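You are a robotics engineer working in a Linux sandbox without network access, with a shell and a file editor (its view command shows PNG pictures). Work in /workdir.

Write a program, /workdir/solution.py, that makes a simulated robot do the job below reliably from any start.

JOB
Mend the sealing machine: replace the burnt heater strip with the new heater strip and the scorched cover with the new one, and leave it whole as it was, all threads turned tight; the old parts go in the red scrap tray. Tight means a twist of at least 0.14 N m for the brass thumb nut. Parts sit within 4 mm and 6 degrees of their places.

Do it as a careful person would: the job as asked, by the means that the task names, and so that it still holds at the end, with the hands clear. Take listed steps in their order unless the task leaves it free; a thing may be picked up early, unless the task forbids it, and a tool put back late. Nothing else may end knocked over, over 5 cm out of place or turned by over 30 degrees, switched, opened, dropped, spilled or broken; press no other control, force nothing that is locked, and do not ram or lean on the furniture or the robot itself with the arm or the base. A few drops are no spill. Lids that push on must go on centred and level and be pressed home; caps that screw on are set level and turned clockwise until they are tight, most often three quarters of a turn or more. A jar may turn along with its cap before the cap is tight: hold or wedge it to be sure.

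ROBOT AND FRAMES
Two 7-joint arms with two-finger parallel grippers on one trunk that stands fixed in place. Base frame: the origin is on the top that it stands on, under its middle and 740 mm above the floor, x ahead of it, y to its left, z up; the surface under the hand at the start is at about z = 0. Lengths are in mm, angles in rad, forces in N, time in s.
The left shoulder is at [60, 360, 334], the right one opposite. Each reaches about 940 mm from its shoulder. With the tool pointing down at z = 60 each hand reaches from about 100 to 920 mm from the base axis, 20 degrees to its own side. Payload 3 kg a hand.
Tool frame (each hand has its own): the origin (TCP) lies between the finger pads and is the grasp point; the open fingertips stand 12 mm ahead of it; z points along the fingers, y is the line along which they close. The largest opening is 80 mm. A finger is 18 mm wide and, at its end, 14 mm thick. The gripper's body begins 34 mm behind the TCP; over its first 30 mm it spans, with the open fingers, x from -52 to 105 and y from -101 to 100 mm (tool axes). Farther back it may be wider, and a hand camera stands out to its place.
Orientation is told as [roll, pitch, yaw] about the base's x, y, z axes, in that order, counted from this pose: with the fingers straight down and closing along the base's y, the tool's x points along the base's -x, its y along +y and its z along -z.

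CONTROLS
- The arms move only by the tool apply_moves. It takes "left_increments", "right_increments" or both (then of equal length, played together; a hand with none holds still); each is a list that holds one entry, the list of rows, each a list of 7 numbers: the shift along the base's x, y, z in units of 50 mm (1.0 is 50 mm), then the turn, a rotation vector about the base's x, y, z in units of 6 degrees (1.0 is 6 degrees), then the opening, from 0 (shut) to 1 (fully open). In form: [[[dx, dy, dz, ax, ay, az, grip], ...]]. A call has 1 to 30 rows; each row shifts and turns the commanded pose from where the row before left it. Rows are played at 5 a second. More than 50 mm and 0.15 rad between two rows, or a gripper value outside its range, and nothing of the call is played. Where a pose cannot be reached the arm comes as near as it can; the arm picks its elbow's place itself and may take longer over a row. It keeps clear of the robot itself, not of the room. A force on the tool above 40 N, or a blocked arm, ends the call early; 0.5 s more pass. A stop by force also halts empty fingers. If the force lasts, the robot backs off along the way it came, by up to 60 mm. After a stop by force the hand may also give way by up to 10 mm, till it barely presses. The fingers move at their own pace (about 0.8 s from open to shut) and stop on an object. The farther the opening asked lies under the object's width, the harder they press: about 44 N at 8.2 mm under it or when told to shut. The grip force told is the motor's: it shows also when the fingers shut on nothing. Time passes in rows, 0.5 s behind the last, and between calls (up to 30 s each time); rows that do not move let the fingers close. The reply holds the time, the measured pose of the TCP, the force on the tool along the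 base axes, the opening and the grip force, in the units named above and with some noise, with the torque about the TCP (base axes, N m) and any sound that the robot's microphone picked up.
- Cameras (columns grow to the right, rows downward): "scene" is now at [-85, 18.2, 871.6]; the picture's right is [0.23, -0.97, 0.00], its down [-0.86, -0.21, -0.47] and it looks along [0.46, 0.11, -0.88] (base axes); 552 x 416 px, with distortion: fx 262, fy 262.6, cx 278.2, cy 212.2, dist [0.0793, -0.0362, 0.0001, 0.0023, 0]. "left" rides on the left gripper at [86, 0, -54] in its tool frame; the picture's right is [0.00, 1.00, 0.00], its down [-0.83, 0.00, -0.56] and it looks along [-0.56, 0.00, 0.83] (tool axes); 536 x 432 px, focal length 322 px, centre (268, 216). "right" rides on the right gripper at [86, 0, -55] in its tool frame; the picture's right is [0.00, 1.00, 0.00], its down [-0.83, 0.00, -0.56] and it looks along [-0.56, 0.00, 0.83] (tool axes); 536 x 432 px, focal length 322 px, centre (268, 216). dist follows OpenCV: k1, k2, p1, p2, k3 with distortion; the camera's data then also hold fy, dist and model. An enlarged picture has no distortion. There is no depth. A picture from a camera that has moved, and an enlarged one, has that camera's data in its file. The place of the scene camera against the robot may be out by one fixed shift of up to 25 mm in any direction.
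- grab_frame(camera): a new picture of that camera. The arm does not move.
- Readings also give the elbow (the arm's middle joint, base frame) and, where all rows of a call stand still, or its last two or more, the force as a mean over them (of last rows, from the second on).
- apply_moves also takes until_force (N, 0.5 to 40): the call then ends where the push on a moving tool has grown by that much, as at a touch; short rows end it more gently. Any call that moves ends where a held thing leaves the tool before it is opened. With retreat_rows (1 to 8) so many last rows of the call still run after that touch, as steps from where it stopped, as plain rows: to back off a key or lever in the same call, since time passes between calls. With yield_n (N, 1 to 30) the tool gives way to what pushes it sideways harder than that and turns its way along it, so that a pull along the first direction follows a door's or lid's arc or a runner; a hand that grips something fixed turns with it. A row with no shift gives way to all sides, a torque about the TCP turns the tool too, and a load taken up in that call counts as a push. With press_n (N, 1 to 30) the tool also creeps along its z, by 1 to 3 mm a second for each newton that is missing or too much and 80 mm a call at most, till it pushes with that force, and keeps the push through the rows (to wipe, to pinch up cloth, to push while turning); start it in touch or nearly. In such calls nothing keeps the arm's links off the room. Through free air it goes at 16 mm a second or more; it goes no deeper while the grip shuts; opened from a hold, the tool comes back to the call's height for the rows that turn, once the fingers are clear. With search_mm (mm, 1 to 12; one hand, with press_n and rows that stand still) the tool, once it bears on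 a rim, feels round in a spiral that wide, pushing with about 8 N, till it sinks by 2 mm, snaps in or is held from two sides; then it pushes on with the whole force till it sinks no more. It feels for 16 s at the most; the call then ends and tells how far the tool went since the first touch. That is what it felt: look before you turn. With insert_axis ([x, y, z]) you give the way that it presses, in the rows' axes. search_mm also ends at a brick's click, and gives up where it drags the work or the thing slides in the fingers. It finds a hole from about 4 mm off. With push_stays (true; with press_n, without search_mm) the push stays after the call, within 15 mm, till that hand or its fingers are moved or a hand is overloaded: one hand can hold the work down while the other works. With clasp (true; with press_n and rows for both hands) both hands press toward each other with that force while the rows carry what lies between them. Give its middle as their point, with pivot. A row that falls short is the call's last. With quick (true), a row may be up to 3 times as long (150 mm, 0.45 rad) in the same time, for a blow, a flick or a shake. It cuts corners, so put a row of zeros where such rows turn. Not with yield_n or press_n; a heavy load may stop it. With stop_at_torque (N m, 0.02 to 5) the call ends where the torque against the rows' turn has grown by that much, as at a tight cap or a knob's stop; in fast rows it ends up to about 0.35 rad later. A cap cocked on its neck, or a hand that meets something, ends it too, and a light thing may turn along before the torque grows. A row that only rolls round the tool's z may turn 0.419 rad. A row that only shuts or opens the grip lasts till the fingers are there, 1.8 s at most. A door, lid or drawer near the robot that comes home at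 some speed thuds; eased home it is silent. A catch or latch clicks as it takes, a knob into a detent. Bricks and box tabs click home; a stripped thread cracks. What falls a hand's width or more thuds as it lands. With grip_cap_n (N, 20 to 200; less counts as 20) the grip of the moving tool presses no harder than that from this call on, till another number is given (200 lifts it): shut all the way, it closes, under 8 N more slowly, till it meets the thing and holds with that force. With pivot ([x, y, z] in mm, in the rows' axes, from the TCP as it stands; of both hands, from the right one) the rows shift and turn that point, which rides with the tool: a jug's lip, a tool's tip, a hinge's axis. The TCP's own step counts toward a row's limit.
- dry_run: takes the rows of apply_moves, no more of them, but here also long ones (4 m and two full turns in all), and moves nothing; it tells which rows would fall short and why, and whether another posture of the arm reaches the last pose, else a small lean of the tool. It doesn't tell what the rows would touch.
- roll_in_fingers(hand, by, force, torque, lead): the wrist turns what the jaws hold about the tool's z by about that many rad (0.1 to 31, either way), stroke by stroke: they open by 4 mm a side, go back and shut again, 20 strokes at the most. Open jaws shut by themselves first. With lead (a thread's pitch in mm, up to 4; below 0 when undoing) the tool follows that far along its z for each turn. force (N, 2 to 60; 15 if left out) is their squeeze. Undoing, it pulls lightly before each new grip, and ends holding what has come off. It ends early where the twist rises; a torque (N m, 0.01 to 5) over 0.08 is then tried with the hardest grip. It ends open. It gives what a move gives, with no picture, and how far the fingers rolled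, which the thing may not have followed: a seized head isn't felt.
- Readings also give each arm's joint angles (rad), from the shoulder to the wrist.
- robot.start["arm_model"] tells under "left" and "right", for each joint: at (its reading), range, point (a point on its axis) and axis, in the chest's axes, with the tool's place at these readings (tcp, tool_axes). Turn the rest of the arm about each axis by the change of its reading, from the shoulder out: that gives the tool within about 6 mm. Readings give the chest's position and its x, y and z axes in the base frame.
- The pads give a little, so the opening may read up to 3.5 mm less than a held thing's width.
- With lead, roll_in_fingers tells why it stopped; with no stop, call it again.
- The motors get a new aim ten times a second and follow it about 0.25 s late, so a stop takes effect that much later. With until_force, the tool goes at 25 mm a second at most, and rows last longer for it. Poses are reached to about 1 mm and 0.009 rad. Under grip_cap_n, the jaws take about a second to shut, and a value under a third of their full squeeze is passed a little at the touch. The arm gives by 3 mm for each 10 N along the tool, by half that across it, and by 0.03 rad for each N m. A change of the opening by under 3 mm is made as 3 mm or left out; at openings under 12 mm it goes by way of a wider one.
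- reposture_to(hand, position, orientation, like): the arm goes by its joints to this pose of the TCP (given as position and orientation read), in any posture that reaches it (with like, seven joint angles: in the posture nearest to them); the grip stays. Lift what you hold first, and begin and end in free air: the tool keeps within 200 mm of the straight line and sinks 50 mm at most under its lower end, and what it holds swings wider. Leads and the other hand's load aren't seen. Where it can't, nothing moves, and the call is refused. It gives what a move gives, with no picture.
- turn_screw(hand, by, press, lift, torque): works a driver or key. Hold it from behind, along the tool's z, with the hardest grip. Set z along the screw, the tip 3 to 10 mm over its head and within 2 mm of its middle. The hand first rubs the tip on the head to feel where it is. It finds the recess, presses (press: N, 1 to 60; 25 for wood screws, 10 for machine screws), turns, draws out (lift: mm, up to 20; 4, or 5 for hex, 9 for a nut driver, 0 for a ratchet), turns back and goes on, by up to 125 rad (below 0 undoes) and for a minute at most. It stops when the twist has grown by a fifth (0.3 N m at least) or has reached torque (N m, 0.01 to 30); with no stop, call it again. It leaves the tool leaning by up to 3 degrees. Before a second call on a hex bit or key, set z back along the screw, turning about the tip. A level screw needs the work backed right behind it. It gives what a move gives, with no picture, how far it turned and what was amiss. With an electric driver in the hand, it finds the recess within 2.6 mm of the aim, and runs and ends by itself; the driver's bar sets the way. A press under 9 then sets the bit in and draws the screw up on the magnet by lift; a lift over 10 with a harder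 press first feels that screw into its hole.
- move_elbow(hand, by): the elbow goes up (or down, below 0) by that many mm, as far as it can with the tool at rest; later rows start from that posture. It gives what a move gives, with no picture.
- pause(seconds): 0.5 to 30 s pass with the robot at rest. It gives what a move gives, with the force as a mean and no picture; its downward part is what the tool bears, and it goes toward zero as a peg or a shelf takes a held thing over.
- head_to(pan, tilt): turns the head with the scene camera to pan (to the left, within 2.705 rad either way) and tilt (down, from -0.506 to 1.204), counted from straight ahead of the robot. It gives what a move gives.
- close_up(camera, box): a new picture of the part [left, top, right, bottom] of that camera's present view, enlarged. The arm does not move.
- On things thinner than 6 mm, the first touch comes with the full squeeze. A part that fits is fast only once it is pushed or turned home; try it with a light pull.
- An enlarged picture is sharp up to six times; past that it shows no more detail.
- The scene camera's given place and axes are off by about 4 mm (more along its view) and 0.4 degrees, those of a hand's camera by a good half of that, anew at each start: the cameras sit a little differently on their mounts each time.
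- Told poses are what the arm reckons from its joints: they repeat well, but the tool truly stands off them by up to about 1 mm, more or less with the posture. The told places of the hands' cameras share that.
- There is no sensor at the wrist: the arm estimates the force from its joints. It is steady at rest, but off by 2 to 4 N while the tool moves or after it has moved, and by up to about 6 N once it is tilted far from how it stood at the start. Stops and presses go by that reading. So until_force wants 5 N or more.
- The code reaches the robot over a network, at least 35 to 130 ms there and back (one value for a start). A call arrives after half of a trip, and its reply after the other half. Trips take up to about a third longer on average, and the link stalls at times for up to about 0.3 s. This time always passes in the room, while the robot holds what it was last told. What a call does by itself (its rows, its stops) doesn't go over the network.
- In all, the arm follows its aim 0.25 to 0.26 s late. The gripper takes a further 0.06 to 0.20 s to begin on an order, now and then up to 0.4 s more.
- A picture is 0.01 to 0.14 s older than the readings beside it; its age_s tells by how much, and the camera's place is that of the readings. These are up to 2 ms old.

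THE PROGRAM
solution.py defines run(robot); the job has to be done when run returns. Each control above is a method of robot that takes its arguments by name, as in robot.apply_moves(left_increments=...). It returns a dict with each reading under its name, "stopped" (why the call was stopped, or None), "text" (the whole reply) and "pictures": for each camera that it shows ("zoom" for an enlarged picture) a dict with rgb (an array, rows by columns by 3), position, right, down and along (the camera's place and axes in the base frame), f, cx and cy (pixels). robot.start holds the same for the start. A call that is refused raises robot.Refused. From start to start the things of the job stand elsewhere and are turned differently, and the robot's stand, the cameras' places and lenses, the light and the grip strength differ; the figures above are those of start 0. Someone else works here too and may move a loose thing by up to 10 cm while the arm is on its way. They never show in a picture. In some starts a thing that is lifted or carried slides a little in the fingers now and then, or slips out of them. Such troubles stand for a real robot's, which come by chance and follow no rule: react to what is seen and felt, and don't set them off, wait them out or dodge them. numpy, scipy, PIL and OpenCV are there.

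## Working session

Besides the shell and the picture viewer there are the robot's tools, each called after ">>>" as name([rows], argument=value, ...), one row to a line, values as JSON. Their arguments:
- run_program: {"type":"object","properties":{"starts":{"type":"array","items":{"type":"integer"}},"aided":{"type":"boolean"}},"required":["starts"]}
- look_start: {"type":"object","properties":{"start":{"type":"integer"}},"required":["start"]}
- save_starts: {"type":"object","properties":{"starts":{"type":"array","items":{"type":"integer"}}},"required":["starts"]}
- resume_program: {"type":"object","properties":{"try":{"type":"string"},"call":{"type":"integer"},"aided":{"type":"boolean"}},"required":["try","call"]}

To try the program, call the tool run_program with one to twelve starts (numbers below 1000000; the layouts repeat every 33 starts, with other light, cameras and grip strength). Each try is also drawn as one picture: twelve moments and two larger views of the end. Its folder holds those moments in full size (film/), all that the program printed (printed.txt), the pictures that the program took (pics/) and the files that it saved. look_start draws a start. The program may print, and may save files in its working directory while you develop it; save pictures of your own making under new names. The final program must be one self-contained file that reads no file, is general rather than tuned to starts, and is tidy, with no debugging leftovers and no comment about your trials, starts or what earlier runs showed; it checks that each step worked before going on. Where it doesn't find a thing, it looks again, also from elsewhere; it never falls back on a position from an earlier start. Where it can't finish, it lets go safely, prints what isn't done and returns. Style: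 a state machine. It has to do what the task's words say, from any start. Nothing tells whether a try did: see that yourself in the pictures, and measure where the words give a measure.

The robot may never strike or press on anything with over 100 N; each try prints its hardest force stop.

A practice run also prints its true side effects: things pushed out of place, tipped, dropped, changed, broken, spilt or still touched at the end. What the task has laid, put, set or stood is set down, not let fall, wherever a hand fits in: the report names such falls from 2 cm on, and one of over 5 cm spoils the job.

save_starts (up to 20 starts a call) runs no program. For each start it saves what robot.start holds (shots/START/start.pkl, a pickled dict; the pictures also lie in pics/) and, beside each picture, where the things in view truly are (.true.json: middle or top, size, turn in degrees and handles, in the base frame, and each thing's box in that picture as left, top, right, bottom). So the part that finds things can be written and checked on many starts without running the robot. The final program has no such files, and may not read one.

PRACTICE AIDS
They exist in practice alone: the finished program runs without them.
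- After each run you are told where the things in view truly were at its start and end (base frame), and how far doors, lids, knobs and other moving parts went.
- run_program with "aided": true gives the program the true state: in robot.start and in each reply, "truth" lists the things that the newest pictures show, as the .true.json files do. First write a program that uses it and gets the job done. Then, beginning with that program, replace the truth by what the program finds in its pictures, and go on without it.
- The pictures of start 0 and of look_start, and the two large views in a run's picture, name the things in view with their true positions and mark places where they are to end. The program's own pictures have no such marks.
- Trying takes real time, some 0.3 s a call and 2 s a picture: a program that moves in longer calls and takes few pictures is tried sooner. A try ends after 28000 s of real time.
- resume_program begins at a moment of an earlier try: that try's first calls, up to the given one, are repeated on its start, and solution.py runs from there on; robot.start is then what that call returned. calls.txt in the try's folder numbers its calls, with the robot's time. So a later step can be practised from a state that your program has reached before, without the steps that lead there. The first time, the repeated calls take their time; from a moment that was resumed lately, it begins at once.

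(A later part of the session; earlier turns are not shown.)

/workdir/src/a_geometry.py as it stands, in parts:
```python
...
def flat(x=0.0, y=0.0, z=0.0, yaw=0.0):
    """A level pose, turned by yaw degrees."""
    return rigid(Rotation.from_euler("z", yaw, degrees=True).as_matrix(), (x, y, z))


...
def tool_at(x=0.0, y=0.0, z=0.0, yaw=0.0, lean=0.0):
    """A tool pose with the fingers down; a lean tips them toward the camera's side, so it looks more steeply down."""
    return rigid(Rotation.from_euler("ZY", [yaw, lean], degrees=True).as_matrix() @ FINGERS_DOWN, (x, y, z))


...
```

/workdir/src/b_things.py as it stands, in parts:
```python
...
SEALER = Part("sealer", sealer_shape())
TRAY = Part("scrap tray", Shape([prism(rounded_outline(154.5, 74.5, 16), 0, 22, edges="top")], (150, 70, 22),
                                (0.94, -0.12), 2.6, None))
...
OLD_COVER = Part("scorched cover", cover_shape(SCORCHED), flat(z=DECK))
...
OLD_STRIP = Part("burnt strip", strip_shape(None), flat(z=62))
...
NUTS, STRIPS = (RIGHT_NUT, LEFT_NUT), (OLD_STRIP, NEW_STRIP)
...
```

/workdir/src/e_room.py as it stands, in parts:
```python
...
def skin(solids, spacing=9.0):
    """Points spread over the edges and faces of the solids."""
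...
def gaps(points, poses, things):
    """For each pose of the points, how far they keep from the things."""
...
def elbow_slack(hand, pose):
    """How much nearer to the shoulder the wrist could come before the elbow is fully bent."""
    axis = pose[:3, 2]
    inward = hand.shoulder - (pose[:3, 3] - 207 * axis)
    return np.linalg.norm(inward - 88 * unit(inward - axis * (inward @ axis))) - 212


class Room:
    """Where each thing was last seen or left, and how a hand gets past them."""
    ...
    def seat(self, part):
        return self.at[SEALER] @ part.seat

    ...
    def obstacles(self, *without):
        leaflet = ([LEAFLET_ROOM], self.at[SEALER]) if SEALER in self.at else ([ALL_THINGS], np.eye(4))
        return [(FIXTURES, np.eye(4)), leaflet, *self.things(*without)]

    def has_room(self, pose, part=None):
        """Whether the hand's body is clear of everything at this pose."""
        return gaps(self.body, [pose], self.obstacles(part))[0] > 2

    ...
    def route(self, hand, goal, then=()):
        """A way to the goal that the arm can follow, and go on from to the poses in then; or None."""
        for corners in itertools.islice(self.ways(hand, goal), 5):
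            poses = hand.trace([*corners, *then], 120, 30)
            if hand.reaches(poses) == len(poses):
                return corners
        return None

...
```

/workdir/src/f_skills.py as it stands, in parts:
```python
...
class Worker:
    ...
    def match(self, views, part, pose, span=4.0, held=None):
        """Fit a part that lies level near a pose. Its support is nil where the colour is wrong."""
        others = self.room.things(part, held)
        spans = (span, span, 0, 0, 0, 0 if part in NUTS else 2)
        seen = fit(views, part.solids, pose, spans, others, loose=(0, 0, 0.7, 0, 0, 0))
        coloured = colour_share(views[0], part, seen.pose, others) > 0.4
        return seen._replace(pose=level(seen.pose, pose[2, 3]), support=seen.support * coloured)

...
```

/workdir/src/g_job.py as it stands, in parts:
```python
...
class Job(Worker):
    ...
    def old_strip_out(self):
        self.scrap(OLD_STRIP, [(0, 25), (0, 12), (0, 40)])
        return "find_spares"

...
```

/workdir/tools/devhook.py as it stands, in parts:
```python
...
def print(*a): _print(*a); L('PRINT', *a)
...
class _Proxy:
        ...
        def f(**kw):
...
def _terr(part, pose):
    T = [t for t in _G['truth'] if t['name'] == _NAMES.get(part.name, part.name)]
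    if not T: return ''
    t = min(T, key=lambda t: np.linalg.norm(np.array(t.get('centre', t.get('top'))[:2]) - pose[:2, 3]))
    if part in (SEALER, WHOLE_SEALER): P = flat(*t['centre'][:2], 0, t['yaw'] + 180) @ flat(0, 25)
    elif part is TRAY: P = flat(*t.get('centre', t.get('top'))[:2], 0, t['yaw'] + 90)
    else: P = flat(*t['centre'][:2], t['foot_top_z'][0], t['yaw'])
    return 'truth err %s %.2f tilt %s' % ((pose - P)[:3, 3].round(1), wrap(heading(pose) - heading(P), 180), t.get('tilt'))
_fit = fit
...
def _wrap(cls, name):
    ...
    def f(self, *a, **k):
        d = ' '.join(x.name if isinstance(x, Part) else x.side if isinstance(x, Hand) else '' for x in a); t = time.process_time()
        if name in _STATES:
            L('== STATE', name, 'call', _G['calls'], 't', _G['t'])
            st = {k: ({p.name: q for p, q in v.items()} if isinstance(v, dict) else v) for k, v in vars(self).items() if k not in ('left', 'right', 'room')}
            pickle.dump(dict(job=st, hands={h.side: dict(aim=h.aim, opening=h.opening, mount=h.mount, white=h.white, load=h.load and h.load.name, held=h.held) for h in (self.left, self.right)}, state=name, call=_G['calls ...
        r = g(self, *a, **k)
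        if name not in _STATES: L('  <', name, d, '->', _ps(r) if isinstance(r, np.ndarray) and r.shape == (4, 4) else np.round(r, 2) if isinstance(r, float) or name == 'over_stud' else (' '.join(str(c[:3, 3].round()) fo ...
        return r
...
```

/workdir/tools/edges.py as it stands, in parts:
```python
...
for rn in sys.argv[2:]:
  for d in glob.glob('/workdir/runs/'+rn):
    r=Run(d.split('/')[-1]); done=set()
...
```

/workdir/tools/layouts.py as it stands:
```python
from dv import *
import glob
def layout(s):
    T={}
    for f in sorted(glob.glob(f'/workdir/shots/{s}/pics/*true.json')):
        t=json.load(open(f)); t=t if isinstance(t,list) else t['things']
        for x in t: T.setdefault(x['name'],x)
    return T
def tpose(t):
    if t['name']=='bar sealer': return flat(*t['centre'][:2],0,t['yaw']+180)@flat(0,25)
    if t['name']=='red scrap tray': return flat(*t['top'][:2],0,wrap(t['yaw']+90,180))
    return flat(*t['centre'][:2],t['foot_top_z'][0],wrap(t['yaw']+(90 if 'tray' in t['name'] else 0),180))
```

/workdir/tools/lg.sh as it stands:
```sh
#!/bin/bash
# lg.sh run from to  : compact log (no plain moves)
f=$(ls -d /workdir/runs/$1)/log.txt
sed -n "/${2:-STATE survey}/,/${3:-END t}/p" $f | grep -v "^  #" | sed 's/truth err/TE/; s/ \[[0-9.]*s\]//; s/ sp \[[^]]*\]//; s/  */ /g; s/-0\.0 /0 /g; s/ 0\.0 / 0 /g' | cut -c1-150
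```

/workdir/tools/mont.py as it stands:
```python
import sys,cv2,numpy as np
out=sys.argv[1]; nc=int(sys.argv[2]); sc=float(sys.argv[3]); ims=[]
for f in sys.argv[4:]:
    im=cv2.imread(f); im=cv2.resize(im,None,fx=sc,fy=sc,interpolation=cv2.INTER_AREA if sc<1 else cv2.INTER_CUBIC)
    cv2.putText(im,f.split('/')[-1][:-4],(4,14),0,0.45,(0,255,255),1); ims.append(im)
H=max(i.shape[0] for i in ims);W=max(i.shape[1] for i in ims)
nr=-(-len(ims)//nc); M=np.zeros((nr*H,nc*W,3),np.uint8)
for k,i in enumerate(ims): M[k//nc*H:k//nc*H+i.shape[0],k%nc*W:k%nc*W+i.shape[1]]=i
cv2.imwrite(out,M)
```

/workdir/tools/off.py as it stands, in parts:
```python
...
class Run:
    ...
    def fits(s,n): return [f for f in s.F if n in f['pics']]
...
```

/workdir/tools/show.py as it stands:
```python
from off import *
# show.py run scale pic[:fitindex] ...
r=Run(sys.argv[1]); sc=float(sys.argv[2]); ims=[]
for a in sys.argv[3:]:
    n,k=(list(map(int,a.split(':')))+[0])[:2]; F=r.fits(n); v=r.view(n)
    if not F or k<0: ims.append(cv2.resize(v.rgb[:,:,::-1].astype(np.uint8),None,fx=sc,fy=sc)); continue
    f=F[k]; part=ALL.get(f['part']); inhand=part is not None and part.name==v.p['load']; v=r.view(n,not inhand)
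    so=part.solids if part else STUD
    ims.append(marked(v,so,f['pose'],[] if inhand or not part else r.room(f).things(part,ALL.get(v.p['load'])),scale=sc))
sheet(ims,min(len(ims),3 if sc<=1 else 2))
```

```bash
cd /workdir; f=runs/026_start13/log.txt; sed -n '/STATE left_nut_on call 221/,/STATE left_nut_on call 324/p' $f | grep "^  #\|fit left nut\|lower_onto" | sed 's/truth err/TE/; s/ sp \[[^]]*\]//; s/  */ /g; s/ apply//' | cut -c1-175 | sed -n '8,75p'; cd tools; python3 show.py '026_start13' 1 45 46 48 47 57 58
```

```text
 fit left nut pic [44] d (-0.1 -0.1 0.7 | -0.0 -0.0 -0.00) s0.81 n76 TE [-0.1 0.3 0.7] 67.84 tilt 0
 #231 451.4 R n2 [297.7, 50.3, 66.9] [-4. -0.3 0. ] F [-0.1, 0.9, 1.0] Tz 0.02 w 19.7 q [0.7 0.3 1.3] 
 #232 455.4 R n17 [297.5, 50.1, 90.9] [-4. -0.3 0. ] F [-1.2, 0.9, 0.4] Tz 0.03 w 19.7 q [0.7 0.3 1.3] {'until_force': 12.0} 
 #233 456.4 R n2 [297.4, 49.7, 100.7] [-4. -0.3 0. ] F [-0.3, 0.3, -0.5] Tz 0.12 w 19.7 q [0.7 0.4 1.3] 
 #235 463.4 R n30 [274.9, 263.1, 113.0] [155.7 -0.4 -0.1] F [0.6, 0.9, -0.9] Tz -0.02 w 19.7 q [ 0.6 0.7 -1.1] 
 #236 464.9 R move_ n0 [275.1, 263.2, 112.9] [155.7 -0.4 -0.1] F [0.4, 1.0, -0.5] Tz -0.09 w 19.7 q [ 1.1 0.2 -1.4] {'by': 120} {'right hand out of reach, ': 'row 1'}
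 #241 467.4 R n7 [274.9, 263.3, 112.5] [116.2 0.1 0.1] F [-0.3, -0.3, -0.2] Tz -0.03 w 19.4 q [ 1.2 0.1 -0.7] 
 fit left nut pic [45] d (-0.6 0.0 -0.0 | -0.0 -0.0 0.00) s0.34 n46 TE [ 0. -1.1 5.6] 67.20 tilt 0
 #244 470.9 R n13 [275.5, 264.2, 113.2] [-164.2 -0.2 0.2] F [-0.1, -0.4, -1.2] Tz -0.21 w 19.4 q [ 0.9 0.3 -2. ] 
 fit left nut pic [47] d (-0.5 -0.0 0.0 | 0.0 -0.0 0.00) s0.38 n46 TE [0.8 0.3 5.3] 67.79 tilt 0
 #247 473.7 R n9 [275.3, 264.6, 99.9] [155.9 -0.1 0.1] F [0.9, -0.9, 0.2] Tz 0.01 w 19.4 q [ 1.1 0.2 -1.4] 
 #248 475.1 R n4 [275.4, 264.3, 99.5] [155.9 -0.4 -0.2] F [0.2, -0.5, -0.3] Tz 0.0 w 19.4 q [ 1.1 0.2 -1.4] 
 #249 476.5 R n4 [275.2, 264.9, 101.7] [155.9 -0.4 -0.2] F [0.4, -2.3, 3.0] Tz -0.07 w 19.4 q [ 1.1 0.2 -1.4] 
 #250 477.9 R n4 [275.2, 264.8, 101.3] [155.9 0. 0.1] F [1.3, -3.3, 4.8] Tz -0.04 w 19.4 q [ 1.1 0.2 -1.4] 
 #251 479.4 R n4 [275.2, 264.1, 98.1] [156.2 -0.3 -0.2] F [3.3, -0.1, 1.1] Tz -0.18 w 19.4 q [ 1.1 0.2 -1.4] 
 #252 480.8 R n4 [275.0, 263.9, 99.9] [156.2 -0.3 -0.1] F [2.8, 0.1, 0.9] Tz -0.08 w 19.4 q [ 1.1 0.2 -1.4] 
 #253 483.6 R n29 [275.2, 264.1, 92.2] [156.3 -0.3 0. ] F [1.1, -0.1, 0.3] Tz -0.08 w 19.4 q [ 1.1 0.2 -1.4] {'until_force': 6.0} stopped in row 11 (right hand): the force on 
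 < lower_onto right -> 5.3 [0.0s]
 #254 485.5 R n6 [274.4, 264.3, 109.8] [156.2 -0.3 0. ] F [0.4, 0.3, -1.1] Tz -0.12 w 19.4 q [ 1.1 0.2 -1.4] 
 #256 487.7 R n6 [274.5, 264.5, 113.0] [155.7 0. 0.3] F [0.3, 0.4, -0.6] Tz -0.04 w 19.4 q [ 1.1 0.2 -1.4] 
 #261 490.2 R n7 [274.6, 264.4, 112.9] [116. -0.1 0.5] F [-0.1, 0.8, 0.2] Tz 0.01 w 19.4 q [ 1.2 0.1 -0.7] 
 fit left nut pic [49] d (-0.8 0.0 -0.0 | -0.0 -0.0 0.00) s0.14 n46 TE [ 0.7 -1.2 5. ] 68.03 tilt 1
 #264 493.6 R n13 [274.8, 264.5, 112.8] [-164.5 -0.4 0.3] F [0.2, 0.1, 0.3] Tz 0.04 w 19.4 q [ 0.9 0.3 -2. ] 
 fit left nut pic [51] d (-0.7 -0.0 0.0 | 0.0 -0.0 0.00) s0.36 n46 TE [1.3 0.6 5.9] 67.51 tilt 0
 #267 496.4 R n9 [274.2, 264.1, 99.8] [156. -0.5 0.2] F [1.7, 0.3, 1.1] Tz -0.1 w 19.4 q [ 1.1 0.2 -1.4] 
 #268 497.9 R n4 [274.2, 264.2, 100.2] [156. -0.5 0.2] F [1.0, -0.4, 0.6] Tz -0.08 w 19.4 q [ 1.1 0.2 -1.4] 
 #269 499.3 R n4 [274.3, 263.9, 100.1] [155.5 -0.1 -0.1] F [0.4, -0.1, 0.4] Tz -0.1 w 19.4 q [ 1.1 0.2 -1.4] 
 #270 502.4 R n29 [274.4, 263.9, 92.2] [155.5 -0.2 -0.1] F [0.8, 0.2, -1.4] Tz -0.02 w 19.4 q [ 1.1 0.2 -1.4] {'until_force': 6.0} stopped in row 12 (right hand): the force on
 < lower_onto right -> 5.3 [0.0s]
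 #271 504.2 R n6 [274.4, 263.7, 110.8] [155.5 -0.2 -0.1] F [-0.6, -0.3, -0.2] Tz -0.05 w 19.4 q [ 1. 0.2 -1.4] 
 #273 506.2 R n6 [274.4, 263.8, 113.7] [156. 0.2 0.2] F [-0.4, -0.3, -1.0] Tz -0.07 w 19.4 q [ 1.1 0.2 -1.4] 
 #278 508.6 R n7 [274.7, 263.9, 113.8] [116.3 0. 0.1] F [-0.1, -1.6, 1.0] Tz 0.0 w 19.4 q [ 1.2 0.1 -0.7] 
 fit left nut pic [53] d (-0.8 0.0 -0.0 | -0.0 -0.0 0.00) s0.21 n46 TE [ 1. -0.7 5.9] 67.31 tilt 0
 #281 512.2 R n13 [273.9, 264.3, 113.6] [-164.2 0.1 0.2] F [-0.7, -0.5, 0.0] Tz -0.03 w 19.4 q [ 0.9 0.4 -2. ] 
 fit left nut pic [55] d (-0.7 -0.1 -0.0 | 0.0 -0.0 0.00) s0.34 n46 TE [1.5 0.5 5.7] 67.79 tilt 0
 #284 515.0 R n9 [274.0, 264.3, 99.9] [156. -0.2 0.3] F [-1.6, -0.1, 0.8] Tz 0.03 w 19.4 q [ 1. 0.2 -1.4] 
 #285 518.2 R n29 [273.9, 264.1, 92.2] [156.1 -0.2 0.3] F [-1.9, -1.6, 1.2] Tz 0.04 w 19.4 q [ 1. 0.2 -1.4] {'until_force': 6.0} stopped in row 13 (right hand): the force on t
 < lower_onto right -> 5.3 [0.0s]
 #286 520.0 R n6 [273.8, 264.5, 110.7] [156.1 -0.2 0.2] F [-1.0, 0.2, -1.6] Tz -0.14 w 19.4 q [ 1. 0.2 -1.4] 
 #288 522.0 R n6 [273.8, 264.2, 113.5] [156.1 0.1 -0.2] F [-1.1, 0.3, -2.0] Tz -0.09 w 19.4 q [ 1. 0.2 -1.4] 
 #293 524.5 R n7 [273.7, 264.1, 113.3] [116.1 -0.1 -0. ] F [0.2, -0.6, -1.0] Tz -0.07 w 19.3 q [ 1.1 0.1 -0.7] 
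 fit left nut pic [57] d (-3.1 0.0 0.0 | -0.0 -0.0 0.00) s0.14 n46 TE [ 1.9 -3.5 8.4] 67.08 tilt 0
 #296 528.0 R n13 [274.0, 264.5, 113.4] [-164.2 0. -0.1] F [-0.3, 0.2, 1.1] Tz 0.09 w 19.3 q [ 0.9 0.4 -2. ] 
 fit left nut pic [59] d (-3.1 -0.0 -0.0 | 0.0 -0.0 0.00) s0.44 n46 TE [3.8 1.3 8.5] 67.85 tilt 0
 #299 530.8 R n9 [272.9, 263.8, 99.4] [155.8 -0.4 0. ] F [0.8, -0.1, -0.3] Tz -0.02 w 19.3 q [ 1. 0.2 -1.4] 
 #300 532.2 R n4 [272.9, 263.7, 100.3] [155.9 -0.4 0. ] F [-0.6, 0.6, -0.5] Tz -0.03 w 19.3 q [ 1. 0.2 -1.4] 
 #301 533.6 R n4 [273.9, 264.1, 100.4] [155.9 -0.4 0. ] F [-0.6, 0.1, 0.3] Tz -0.07 w 19.3 q [ 1. 0.2 -1.4] 
 #302 535.1 R n4 [272.7, 263.9, 99.6] [155.9 0. -0.3] F [-0.3, -0.9, 0.6] Tz -0.05 w 19.3 q [ 1. 0.2 -1.4] 
 #303 536.5 R n4 [272.9, 264.0, 99.6] [155.9 -0.4 0. ] F [0.3, -1.2, -0.8] Tz -0.07 w 19.3 q [ 1. 0.2 -1.4] 
 #304 537.9 R n4 [273.9, 263.3, 100.0] [155.9 -0.4 0. ] F [-0.1, -0.5, 0.2] Tz 0.07 w 19.3 q [ 1. 0.2 -1.4] 
 #305 540.3 R n29 [273.7, 263.8, 94.6] [155.9 -0.4 0. ] F [-0.5, -0.2, 0.9] Tz 0.03 w 19.3 q [ 1. 0.2 -1.4] {'until_force': 6.0} stopped in row 9 (right hand): the force on th
 < lower_onto right -> 7.7 [0.0s]
 #306 542.1 R n6 [274.0, 263.7, 112.4] [155.8 -0.4 0. ] F [-0.6, -0.9, -0.3] Tz -0.01 w 19.3 q [ 1. 0.2 -1.4] 
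 #308 544.6 R n8 [272.5, 263.2, 112.9] [155.8 0.3 0.1] F [0.3, -0.9, 0.0] Tz -0.04 w 19.3 q [ 1. 0.2 -1.4] 
 #313 547.0 R n7 [272.8, 264.0, 113.4] [116. 0. 0.1] F [-0.2, -0.4, 0.5] Tz -0.02 w 19.3 q [ 1.1 0.1 -0.7] 
 fit left nut pic [61] d (-3.0 0.0 0.0 | -0.0 -0.0 0.00) s0.21 n46 TE [ 2. -2.6 7.5] 67.02 tilt 0
 #316 550.5 R n13 [273.3, 263.7, 113.6] [-164.6 0.2 0.2] F [-1.1, 0.4, 0.6] Tz -0.07 w 19.3 q [ 0.9 0.4 -2. ] 
 fit left nut pic [63] d (-3.0 0.0 -0.0 | -0.0 -0.0 0.00) s0.21 n46 TE [4.1 1.4 8.7] 67.39 tilt 1
 #319 553.4 R n9 [272.8, 264.3, 99.7] [155.5 -0.1 0.3] F [1.3, -0.7, -0.8] Tz 0.06 w 19.3 q [ 1. 0.2 -1.4] 
 #320 554.8 R n4 [272.9, 263.1, 100.2] [156. -0.3 -0.1] F [1.2, -1.3, 0.1] Tz 0.06 w 19.3 q [ 1. 0.2 -1.4] 
 #321 556.2 R n4 [272.6, 264.0, 99.8] [155.5 -0.3 -0.1] F [1.0, -1.4, -0.1] Tz 0.08 w 19.3 q [ 1. 0.2 -1.3] 
 #322 557.6 R n4 [273.1, 263.9, 99.9] [156. -0.3 -0.1] F [0.8, -1.0, -0.4] Tz 0.01 w 19.3 q [ 1. 0.2 -1.4] 
 #323 560.0 R n29 [273.3, 263.6, 95.0] [156. -0.3 0. ] F [-0.2, -2.4, -0.2] Tz -0.02 w 19.3 q [ 1. 0.2 -1.4] {'until_force': 6.0} stopped in row 9 (right hand): the force on t
 < lower_onto right -> 8.1 [0.0s]
 #324 561.8 R n6 [273.1, 263.9, 113.1] [156. -0.3 0. ] F [0.7, -0.7, -0.1] Tz 0.07 w 19.3 q [ 1. 0.2 -1.4] 
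```

View /workdir/pics/m.png

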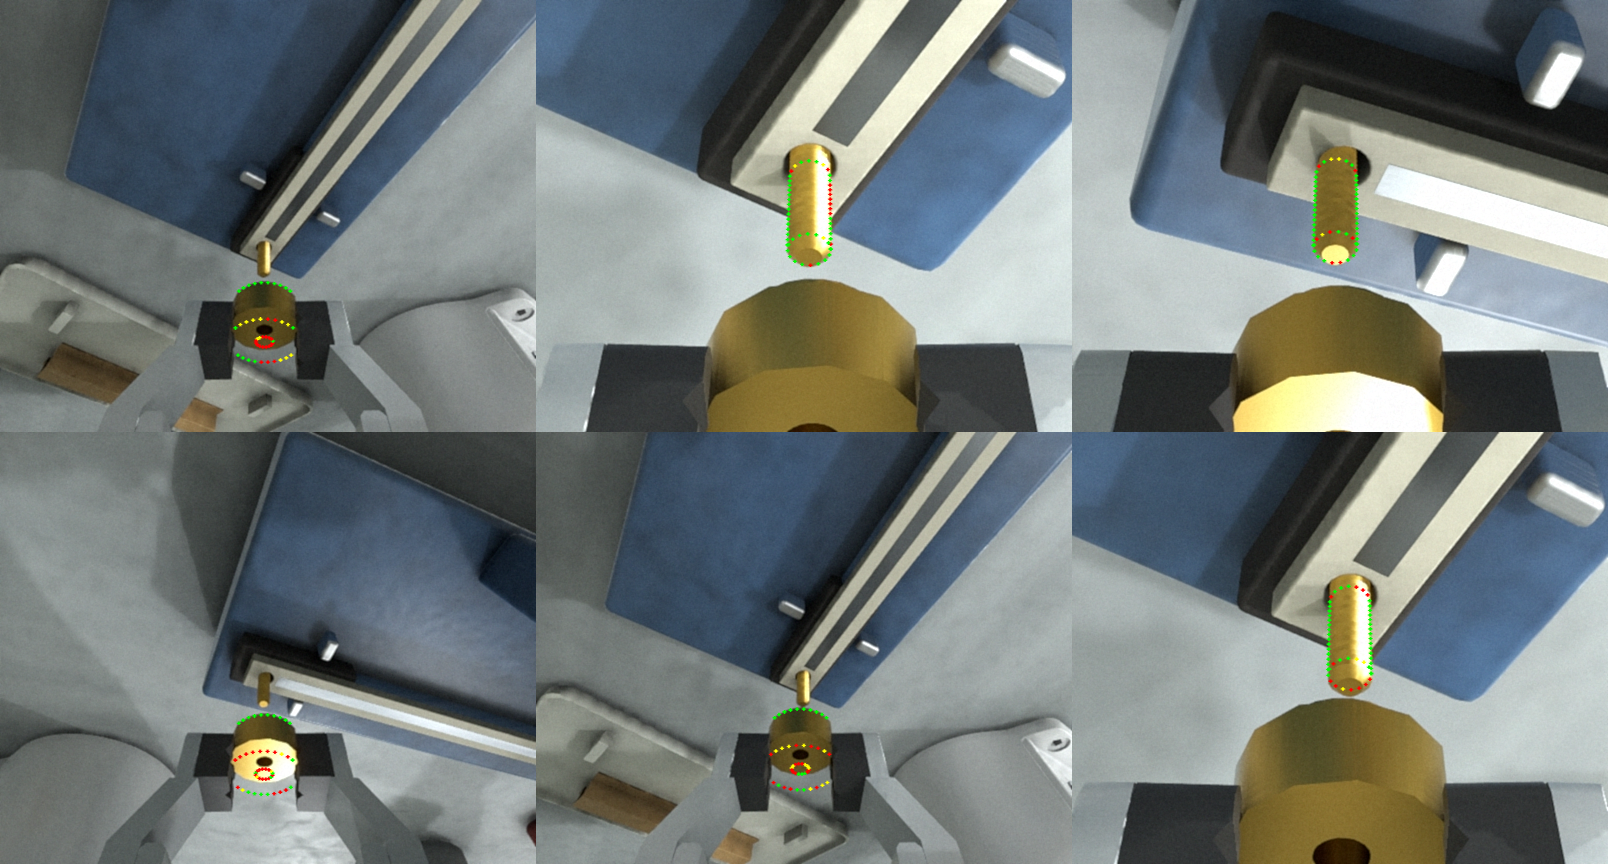

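```bash
cd /workdir
cat > tools/an.py <<'E'
#!/usr/bin/env python3
"""an.py 'NNN*' : what was unusual in the logs"""
import glob,re,sys
for d in sorted(glob.glob('/workdir/runs/'+sys.argv[1]),key=lambda s:int(s.split('start')[1])):
    out=[];state='';fits=[];shown=None;low=[]
    def say(s):
        global shown
        out.append((state+': ' if shown!=state else '')+s); shown=state
    for l in open(d+'/log.txt'):
        l=l.strip()
        if l.startswith('== STATE'): state=l.split()[2]+'@'+l.split()[4]; fits=[]
        elif l.startswith('fit '):
            m=re.match(r'fit (.*) pic (\[.*?\]) d \((.*?)\) s([\d.]+) n(\d+)',l); te=re.search(r'truth err \[(.*?)\] (\S+)',l)
            fits.append((m[1],m[2],m[3],float(m[4]),[float(x) for x in te[1].split()] if te else None))
        elif l.startswith('< spot'):
            r=l.split('->')[1].split()[0]; name=' '.join(l.split('->')[0].split()[3:]); F=[f for f in fits if f[0]==name]; fits=[]
            best=max(F,key=lambda f:f[3]) if F else None
            if r=='None' or (float(r)>4 and not state.startswith(('survey','find_spares'))): say('spot %s %s pic%s s%.2f TE%s'%(name,r,best and best[1],best[3] if best else 0,best and best[4]))
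            elif best and (best[3]<0.7 or (best[4] and max(map(abs,best[4][:2]))>2.2)): say('weak %s pic%s s%.2f TE%s'%(name,best[1],best[3],best[4]))
        elif l.startswith('HOLD'): say(l)
        elif l.startswith('< lower_onto'):
            if abs(float(l.split('->')[1].split()[0]))>1.6: say('lower '+l.split('->')[1].split()[0])
        elif re.match(r'< (close_in|close_on|bears_twist).*-> False',l) or re.match(r'< route.*None',l): say(l.split('->')[0][2:].strip()+' NO')
        elif l.startswith('< over_stud'):
            a,b=map(float,re.search(r'\[(.*?)\]',l)[1].split())
            if b-a<150: say('sweep %d'%(b-a))
        elif l.startswith('PRINT') or l.startswith('REFUSED'): say('!! '+l[6:120])
        elif l.startswith('#'):
            if 'stopped in' in l and 'as much as was asked' not in l or ('reach' in l and 'move_' not in l): say(l.split()[0]+' '+re.sub(r'.*q \[.*?\]','',l).strip()[:90])
            h=re.search(r"'heard': '(.*?)'",l)
            if h and h[1] not in('snap','pop'): say(l.split()[0]+' heard '+h[1])
        elif l.startswith('END'): out.append(l[:24])
    r=[];[r.append(o) for o in out if not r or r[-1]!=o]
    print(d.split('/')[-1],' | '.join(r)[:int(sys.argv[2]) if len(sys.argv)>2 else 1500])
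E
chmod +x tools/an.py; tools/an.py '026*'; grep -h "grasp\|grip" runs/026_start*/calls.txt | head -3; for r in runs/026*; do grep -h "w 20.3\|w 45" $r/log.txt | head -1 | cut -c1-20; done
```

```text
026_start1 old_strip_out@153: !! old_strip_out: there is no room for the burnt strip | old_strip_out@168: !! old_strip_out: there is no room for the burnt strip | old_strip_out@171: !! old_strip_out: there is no room for the burnt strip | END t 352.2 calls 174 cp
026_start3 frame_off@10: weak clip frame pic[3] s0.66 TE[-0.4, 0.1, 1.3] | right_nut_off@56: spot right nut None pic[15, 17] s0.83 TE[-0.3, 0.8, 0.0] | left_nut_off@104: sweep 70 | old_strip_out@173: !! old_strip_out: there is no room for the burnt strip | old_strip_out@190: !! old_strip_out: there is no room for the burnt strip | old_strip_out@193: !! old_strip_out: there is no room for the burnt strip | END t 403.6 calls 196 cp
026_start9 old_cover_out@31: weak scrap tray pic[11] s0.92 TE[-2.5, 0.7, -0.2] | left_nut_off@101: sweep 120 | old_strip_out@155: weak scrap tray pic[29] s0.98 TE[-3.3, 0.9, -0.5] | !! old_strip_out: there is no room for the burnt strip | old_strip_out@170: weak scrap tray pic[30] s0.97 TE[-3.2, 0.7, -0.5] | !! old_strip_out: there is no room for the burnt strip | old_strip_out@173: weak scrap tray pic[31] s0.98 TE[-3.2, 0.7, -0.6] | !! old_strip_out: there is no room for the burnt strip | END t 360.9 calls 176 cp
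026_start13 frame_off@10: spot clip frame None pic[4] s0.62 TE[-0.8, -14.8, 0.7] | close_in right clip frame NO | left_nut_on@221: lower 5.3 | lower 5.3 | lower 7.7 | lower 8.1 | !! left_nut_on: the left nut does not go onto its stud | left_nut_on@324: lower 7.9 | lower 8.0 | lower 9.2 | #419 stopped in row 4 (right hand): the held thing left the tool; the commanded pose is now the | !! left_nut_on: the left nut has left the fingers | END t 666.3 calls 419 cp
026_start24 frame_off@10: lower 4.8 | left_nut_off@109: sweep 115 | old_strip_out@163: !! old_strip_out: there is no room for the burnt strip | old_strip_out@179: !! old_strip_out: there is no room for the burnt strip | old_strip_out@182: !! old_strip_out: there is no room for the burnt strip | END t 363.5 calls 185 cp
026_start32 old_strip_out@145: !! old_strip_out: there is no room for the burnt strip | old_strip_out@161: !! old_strip_out: there is no room for the burnt strip | old_strip_out@164: !! old_strip_out: there is no room for the burnt strip | END t 340.7 calls 167 cp
  #22 27.1 R apply n
  #30 41.2 R apply n
  #20 25.6 R apply n
  #19 25.6 R apply n
  #19 23.3 R apply n
  #20 25.4 R apply n
```

```bash
cd /workdir; sed -n '/STATE frame_off/,/STATE old_cover/p' runs/026_start24/log.txt | sed 's/truth err/TE/; s/ sp \[[^]]*\]//; s/  */ /g; s/ apply//' | cut -c1-170 | tail -24; tools/lg.sh 026_start3 'STATE right_nut_off' 'STATE left_nut_off' | tail -14;  tools/lg.sh 026_start13 'STATE frame_off' 'close_in' | tail -22; cd tools; python3 show.py '026_start13' 1 3 4; cp ../pics/m.png ../pics/a.png;  python3 show.py '026_start3' 1 19 3; cp ../pics/m.png ../pics/b.png; python3 show.py '026_start24' 1 6 7;  cp ../pics/m.png ../pics/c.png; python3 mont.py ../pics/m.png 1 1 ../pics/a.png ../pics/b.png ../pics/c.png
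```

```text
 #20 25.6 R n2 [200.3, 75.1, 67.1] [90.2 -0.1 -0.2] F [-0.1, -0.7, 0.9] Tz 0.18 w 45.6 q [ 1. 0.3 -0.1] 
 < close_on right clip frame -> True [0.0s]
 #21 29.6 R n17 [200.7, 74.5, 90.6] [90.2 -0.1 -0.2] F [0.2, 0.4, -4.1] Tz 0.0 w 45.6 q [ 0.9 0.3 -0.2] {'until_force': 32} {'heard': 'pop'}
 #22 30.5 R n2 [200.3, 75.1, 100.6] [90.2 -0.1 -0.2] F [1.0, -0.6, -2.7] Tz -0.04 w 45.6 q [ 0.9 0.3 -0.2] 
 < route right -> [201. 75. 233.] [ 270. -179. 233.] [ 444. -375. 233.] [ 444. -375. 53.] [1.7s]
 #24 38.9 R n30 [443.7, -375.2, 123.5] [-0. -0.1 -0.3] F [0.3, 0.4, -0.8] Tz 0.01 w 45.2 q [ 0.1 -0.2 -0. ] 
 #25 40.0 R n3 [443.2, -374.9, 51.7] [-0. -0.1 -0.3] F [-0.2, 0.6, -1.9] Tz -0.08 w 45.2 q [ 0.1 -0.1 -0.1] 
 fit clip frame pic [6] d (1.3 0.1 -2.5 | -0.0 1.0 0.06) s0.49 n344 TE [ 1.3 0.1 11.1] 0.05 tilt 4
 #27 41.5 R n4 [443.9, -375.5, 20.6] [-0.1 -0.5 -0.3] F [-0.4, 0.2, -1.0] Tz 0.02 w 45.2 q [ 0. -0. -0.1] 
 #28 43.4 R n21 [443.7, -375.5, 17.9] [ 0. -0.3 -0.3] F [-0.7, 0.3, -2.3] Tz 0.05 w 45.2 q [ 0. -0. -0.1] {'until_force': 6.0} stopped in row 7 (right hand): the force on
 < lower_onto right -> 4.8 [0.0s]
 #29 44.4 R n2 [444.2, -374.9, 52.7] [-0.1 0.1 0.2] F [1.0, 0.4, -2.6] Tz 0.06 w 45.2 q [ 0.1 -0.1 -0.1] 
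 < route right -> [ 444. -375. 53.] [ 444. -375. 53.] [ 444. -375. 53.] [ 444. -375. 53.] [0.1s]
 #31 45.5 R n2 [444.2, -374.8, 52.7] [-0.1 0.1 0.2] F [1.0, 0.5, -2.8] Tz 0.07 w 45.2 q [ 0.1 -0.1 -0.1] 
 fit clip frame pic [7] d (-0.5 -0.4 -3.4 | 0.0 -0.7 -0.23) s0.66 n358 TE [-0.6 -0.2 2.1] -0.35 tilt 1
 #33 47.0 R n4 [444.5, -374.8, 24.3] [-0.1 0.6 0.1] F [0.3, 0.4, -1.6] Tz 0.04 w 45.2 q [ 0. -0. -0.2] 
 #34 50.2 R n21 [445.0, -374.7, 17.7] [ 0.3 0.5 -0.1] F [-0.8, 0.2, -0.3] Tz -0.03 w 45.2 q [ 0. -0. -0.2] {'until_force': 6.0} stopped in row 13 (right hand): the force 
 < lower_onto right -> 1.0 [0.0s]
 #35 51.5 R n2 [444.9, -374.6, 17.7] [ 0.3 0.5 -0.1] F [-0.4, 0.4, -1.1] Tz 0.0 w 64.3 q [ 0. -0. -0.2] 
 #36 52.7 R n3 [445.2, -374.3, 37.9] [ 0.3 0.5 -0.1] F [-0.7, -0.2, -2.6] Tz 0.1 w 64.3 q [ 0.1 -0.1 -0.1] 
 #37 53.8 R n3 [445.2, -374.0, 102.8] [ 0.3 0.5 -0.1] F [-0.5, 0.4, -2.2] Tz 0.09 w 64.3 q [ 0.1 -0.2 -0. ] 
 fit clip frame pic [8] d (0.3 0.5 -0.6 | 0.0 -0.0 0.35) s0.82 n334 TE [ 0.3 0.5 -0.6] 0.35 tilt 0
 < spot right clip frame -> 1.19 [0.0s]
== STATE old_cover_out call 38 t 53.8
 fit right nut pic [19] d (3.5 0.5 0 | 0 0 0.00) s0.50 n8 TE [-53.5 6.8 0. ] -21.95 tilt 0
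 fit right nut pic [19] d (-0.4 0 0 | 0 0.0 -0.00) s0.31 n46 TE [61.4 10.8 -0. ] -21.95 tilt 0
 < spot right right nut -> None
 < route right -> [276. 23. 153.] [287. 23. 218.] [299. 23. 283.] [299. 23. 283.]
 fit right nut pic [20] d (-0.5 0.1 0 | 0 0 -0.00) s1.00 n22 TE [0.1 0.2 0. ] -21.95 tilt 0
 fit right nut pic [20] d (-0.5 0.1 0 | 0 0 -0.00) s1.00 n22 TE [0.1 0.2 0. ] -21.95 tilt 0
 fit right nut pic [20] d (0.8 0.6 0 | 0 0 -0.00) s0.45 n23 TE [ -34.6 -101.3 0. ] -21.95 tilt 0
 fit right nut pic [20] d (-0.8 1.6 0 | 0 0 -0.00) s0.82 n19 TE [-75.9 26.9 0. ] -21.95 tilt 0
 fit right nut pic [20] d (2.2 2.1 0 | 0 0 -0.00) s0.78 n17 TE [-50.1 -3.7 -0. ] -21.95 tilt 0
 fit right nut pic [20] d (0.6 4.2 0 | 0 0 0.00) s0.80 n10 TE [-60.2 -4.1 -0. ] -21.95 tilt 0
 fit right nut pic [20] d (-0.4 -0.8 0 | 0 0.0 -0.00) s0.42 n22 TE [13.5 4.1 0. ] -21.95 tilt 0
 < spot right right nut -> 0.49
 < seek right right nut -> None
== STATE left_nut_off call 104 t 209.3
 < route right -> [230. 40. 355.] [247. 81. 254.] [263. 122. 152.] [263. 122. 152.]
 fit clip frame pic [3] d (-0.9 -1.3 0.5 | 0 0 -0.03) s0.76 n287 TE [ 0.4 -0.8 0.5] -0.22 tilt 0
 < spot right clip frame -> 1.65
 fit clip frame pic [4] d (0.2 0.2 0.9 | 0 0.0 -0.02) s0.54 n360 TE [ 0.2 -0.6 0.9] -0.24 tilt 0
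 fit clip frame pic [4] d (0.2 0.2 0.9 | 0 0.0 -0.02) s0.54 n360 TE [ 0.2 -0.6 0.9] -0.24 tilt 0
 fit clip frame pic [4] d (0.1 -0.7 0.7 | 0 0.0 -0.02) s0.29 n376 TE [ 1.1 11.2 0.7] -0.24 tilt 0
 fit clip frame pic [4] d (-0.5 -0.3 0.7 | 0 0 -0.03) s0.62 n357 TE [ -0.8 -14.8 0.7] -0.25 tilt 0
 fit clip frame pic [4] d (-4.0 0.5 0.7 | 0 0.0 -0.04) s0.44 n364 TE [ 1.1 11.8 0.7] -0.26 tilt 0
 fit clip frame pic [4] d (-2.1 0.6 0.7 | 0 0.0 -0.07) s0.18 n292 TE [ 2.7 33.2 0.7] -0.29 tilt 0
 fit clip frame pic [4] d (-1.1 -0.3 0.8 | 0 0 -0.02) s0.48 n312 TE [ -2.4 -35. 0.8] -0.24 tilt 0
 < spot right clip frame -> None
 < route right -> [264. 121. 152.] [276. 128. 216.] [288. 135. 280.] [288. 135. 280.]
 fit clip frame pic [5] d (0.8 1.0 0.5 | 0 0 -0.05) s1.00 n175 TE [-0.5 0.1 0.5] -0.27 tilt 0
 fit clip frame pic [5] d (-0.6 -0.6 0.4 | 0 0 -0.05) s0.96 n175 TE [-0.5 0. 0.4] -0.27 tilt 0
 fit clip frame pic [5] d (-0.3 0 0.5 | 0 0 -0.08) s0.79 n175 TE [ 0.4 12.3 0.5] -0.30 tilt 0
 fit clip frame pic [5] d (-0.7 0.3 0.3 | 0 0 -0.05) s0.64 n175 TE [ -1.4 -12. 0.3] -0.27 tilt 0
 fit clip frame pic [5] d (0.6 -0.6 0.4 | 0 0 -0.04) s0.52 n172 TE [ -1.9 -18.3 0.4] -0.26 tilt 0
 fit clip frame pic [5] d (-0.4 -0.2 0.2 | 0 0 -0.13) s0.32 n168 TE [ 2.1 34.8 0.2] -0.35 tilt 0
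 fit clip frame pic [5] d (0.3 0.3 0.4 | 0 0 -0.12) s0.46 n170 TE [ 1.7 29.5 0.4] -0.34 tilt 0
 < spot right clip frame -> 1.37
 < seek right clip frame -> None
 < close_in right clip frame -> False
```

View /workdir/pics/m.png

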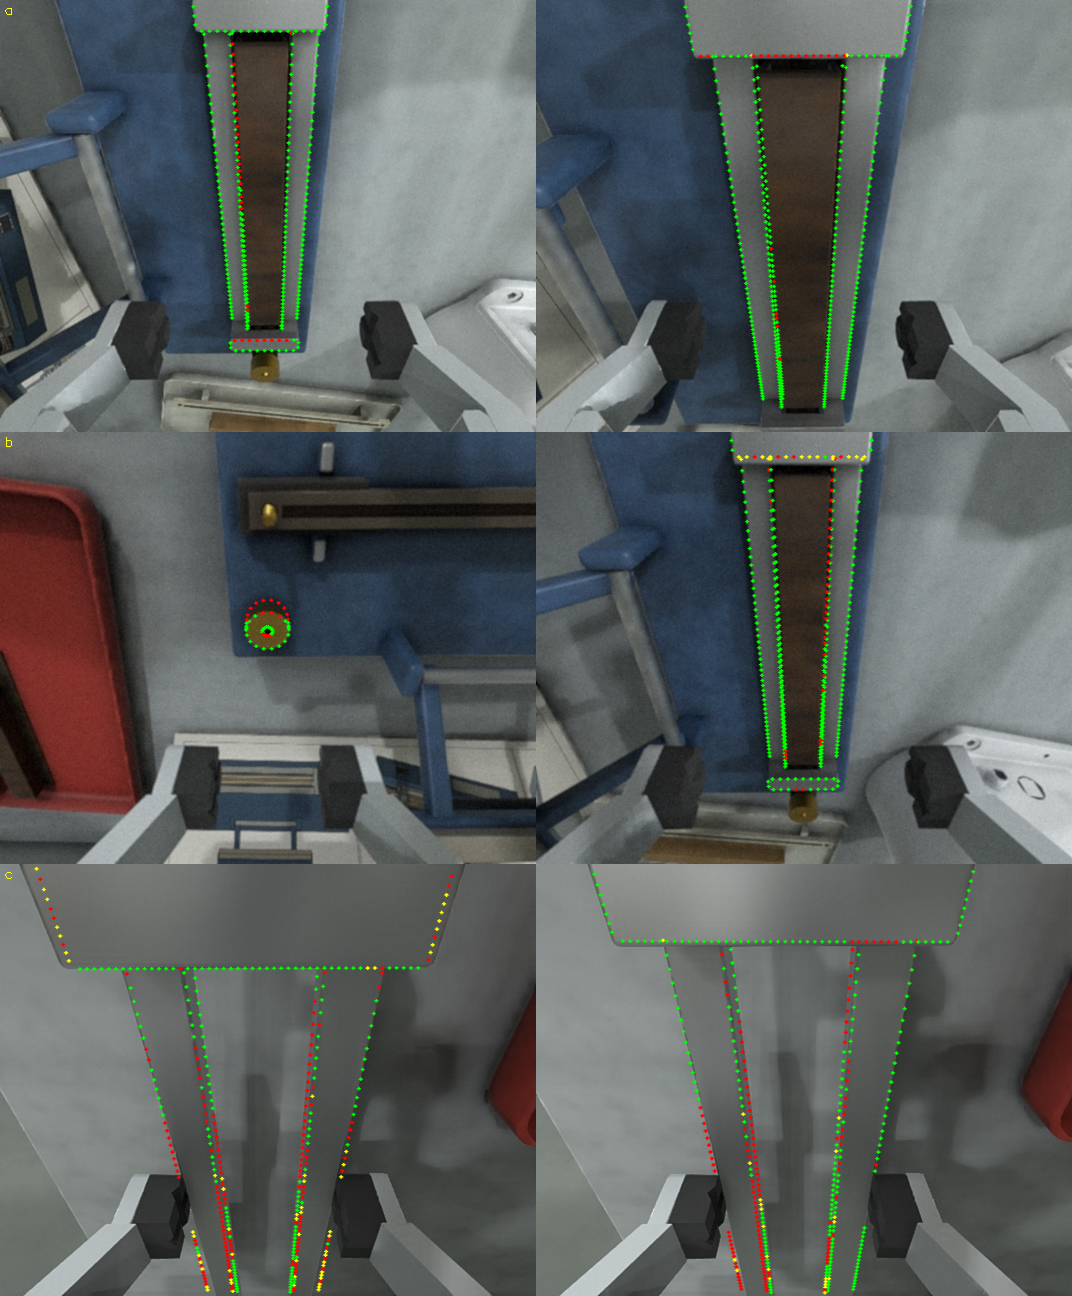

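```bash
cd /workdir/tools; cat > /tmp/t.py <<'E'
import os; os.environ['PARTS']='abcdefg'
from layouts import *
class H: shoulder=np.array([60.,-360,334])
rng=np.random.default_rng(0)
def feas(r,part,spots,lean,along,height):
    out=[]
    for x,y in spots:
        for t in (0,180):
            g=r.at[TRAY]@flat(x,y,6,t)@tool_at(-along,0,max(height,12*np.cos(np.radians(lean))+9*np.sin(np.radians(lean))),0,lean)
            if r.has_room(g,part) and elbow_slack(H,g)>5: out.append((x,y,t))
    return out
for lean in (0,12):
  res=[];bad=0;tot=0
  for n in range(33):
    T=layout(n); r=Room(); r.at[SEALER]=tpose(T['bar sealer']); t=T['red scrap tray']; t.setdefault('top',t.get('centre')); T0=tpose(t)
    for p in (OLD_STRIP,*NUTS): r.at[p]=r.seat(p)
    for k in range(8):
        r.at[TRAY]=flat(*(rng.uniform(-75,75,2) if k else (0,0)))@T0
        if k and gaps(skin([TRAY.bulk]),[r.at[TRAY]],r.obstacles(TRAY))[0]<5 and k: continue
        c=feas(r,OLD_COVER,[(x,33) for x in (0,30,-30,55,-55)],lean,12,18.5); s=feas(r,OLD_STRIP,[(x,y) for y in (-25,-36,-12) for x in (0,8)],lean,12,8.5)
        if k==0: res.append('%d:%d/%d'%(n,len(c),len(s)))
        else: tot+=1; bad+=not(c and s)
  print(lean,' '.join(res),'moved bad',bad,tot)
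E
PYTHONPATH=$PYTHONPATH:. python3 /tmp/t.py
```

```text
0 0:10/9 1:4/12 2:10/2 3:4/5 4:6/5 5:3/0 6:7/10 7:8/9 8:3/1 9:4/12 10:9/7 11:8/12 12:7/12 13:9/0 14:10/2 15:9/7 16:10/7 17:4/0 18:0/0 19:10/9 20:3/12 21:5/1 22:10/6 23:4/9 24:2/3 25:6/2 26:7/0 27:7/11 28:6/9 29:9/5 30:9/0 31:4/6 32:1/0 moved bad 30 72
12 0:10/9 1:4/12 2:10/4 3:4/4 4:8/6 5:4/2 6:8/11 7:9/8 8:3/3 9:6/12 10:9/7 11:9/12 12:8/11 13:9/1 14:10/4 15:10/7 16:10/8 17:5/3 18:1/1 19:10/9 20:4/12 21:6/5 22:10/7 23:6/7 24:2/6 25:8/4 26:7/2 27:8/11 28:5/12 29:8/6 30:9/0 31:5/6 32:1/5 moved bad 24 66
```

```bash
cd /workdir/tools; cat > /tmp/t.py <<'E'
import os; os.environ['PARTS']='abcdefg'
from layouts import *
class H: shoulder=np.array([60.,-360,334])
def feas(r,part,spots,lean,along,height,rise=0):
    out=[]
    for x,y in spots:
        for t in (0,180):
            g=r.at[TRAY]@flat(x,y,6+rise,t)@tool_at(-along,0,max(height,12*np.cos(np.radians(lean))+9*np.sin(np.radians(lean))),0,lean)
            if r.has_room(g,part) and elbow_slack(H,g)>5: out.append((x,y,t))
    return out
for lean,al in ((15,12),(22,12),(30,12),(30,35)):
  res=[]
  for n in range(33):
    T=layout(n); r=Room(); r.at[SEALER]=tpose(T['bar sealer']); t=T['red scrap tray']; t.setdefault('top',t.get('centre')); r.at[TRAY]=tpose(t)
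    for p in (OLD_STRIP,*NUTS): r.at[p]=r.seat(p)
    C=lambda y,ri=0:len(feas(r,OLD_COVER,[(x,y) for x in (0,30,-30,55,-55)],lean,12,18.5,ri)); S=lambda ys:len(feas(r,OLD_STRIP,[(x,y) for y in ys for x in (0,8)],lean,al,8.5))
    a=(C(33),C(33,10),S((-20,-36,-5))); b=(C(-33),S((5,20,36)))
    if min(a[0],a[2])<3 and min(b)<3 : res.append('%d:%s%s'%(n,a,b))
  print(lean,al,' '.join(res))
E
PYTHONPATH=$PYTHONPATH:. python3 /tmp/t.py
```

```text
15 12 1:(1, 4, 8)(8, 0) 5:(1, 4, 4)(2, 2) 8:(1, 4, 5)(2, 6) 18:(1, 2, 5)(2, 4) 20:(2, 4, 10)(7, 2) 26:(2, 6, 5)(2, 4) 30:(9, 8, 2)(1, 9) 32:(1, 1, 6)(2, 6)
22 12 1:(0, 4, 8)(7, 0) 3:(2, 3, 4)(5, 0) 5:(0, 3, 6)(3, 2) 32:(1, 1, 6)(3, 2)
30 12 1:(0, 3, 8)(6, 0) 3:(2, 2, 4)(5, 0) 5:(0, 3, 6)(2, 1) 9:(2, 2, 10)(6, 0) 20:(0, 2, 6)(5, 2) 24:(1, 1, 4)(5, 0) 32:(1, 1, 4)(4, 0)
30 35 1:(0, 3, 8)(6, 0) 3:(2, 2, 4)(5, 0) 5:(0, 3, 6)(2, 2) 9:(2, 2, 12)(6, 0) 20:(0, 2, 7)(5, 1) 24:(1, 1, 6)(5, 2) 32:(1, 1, 6)(4, 1)
```

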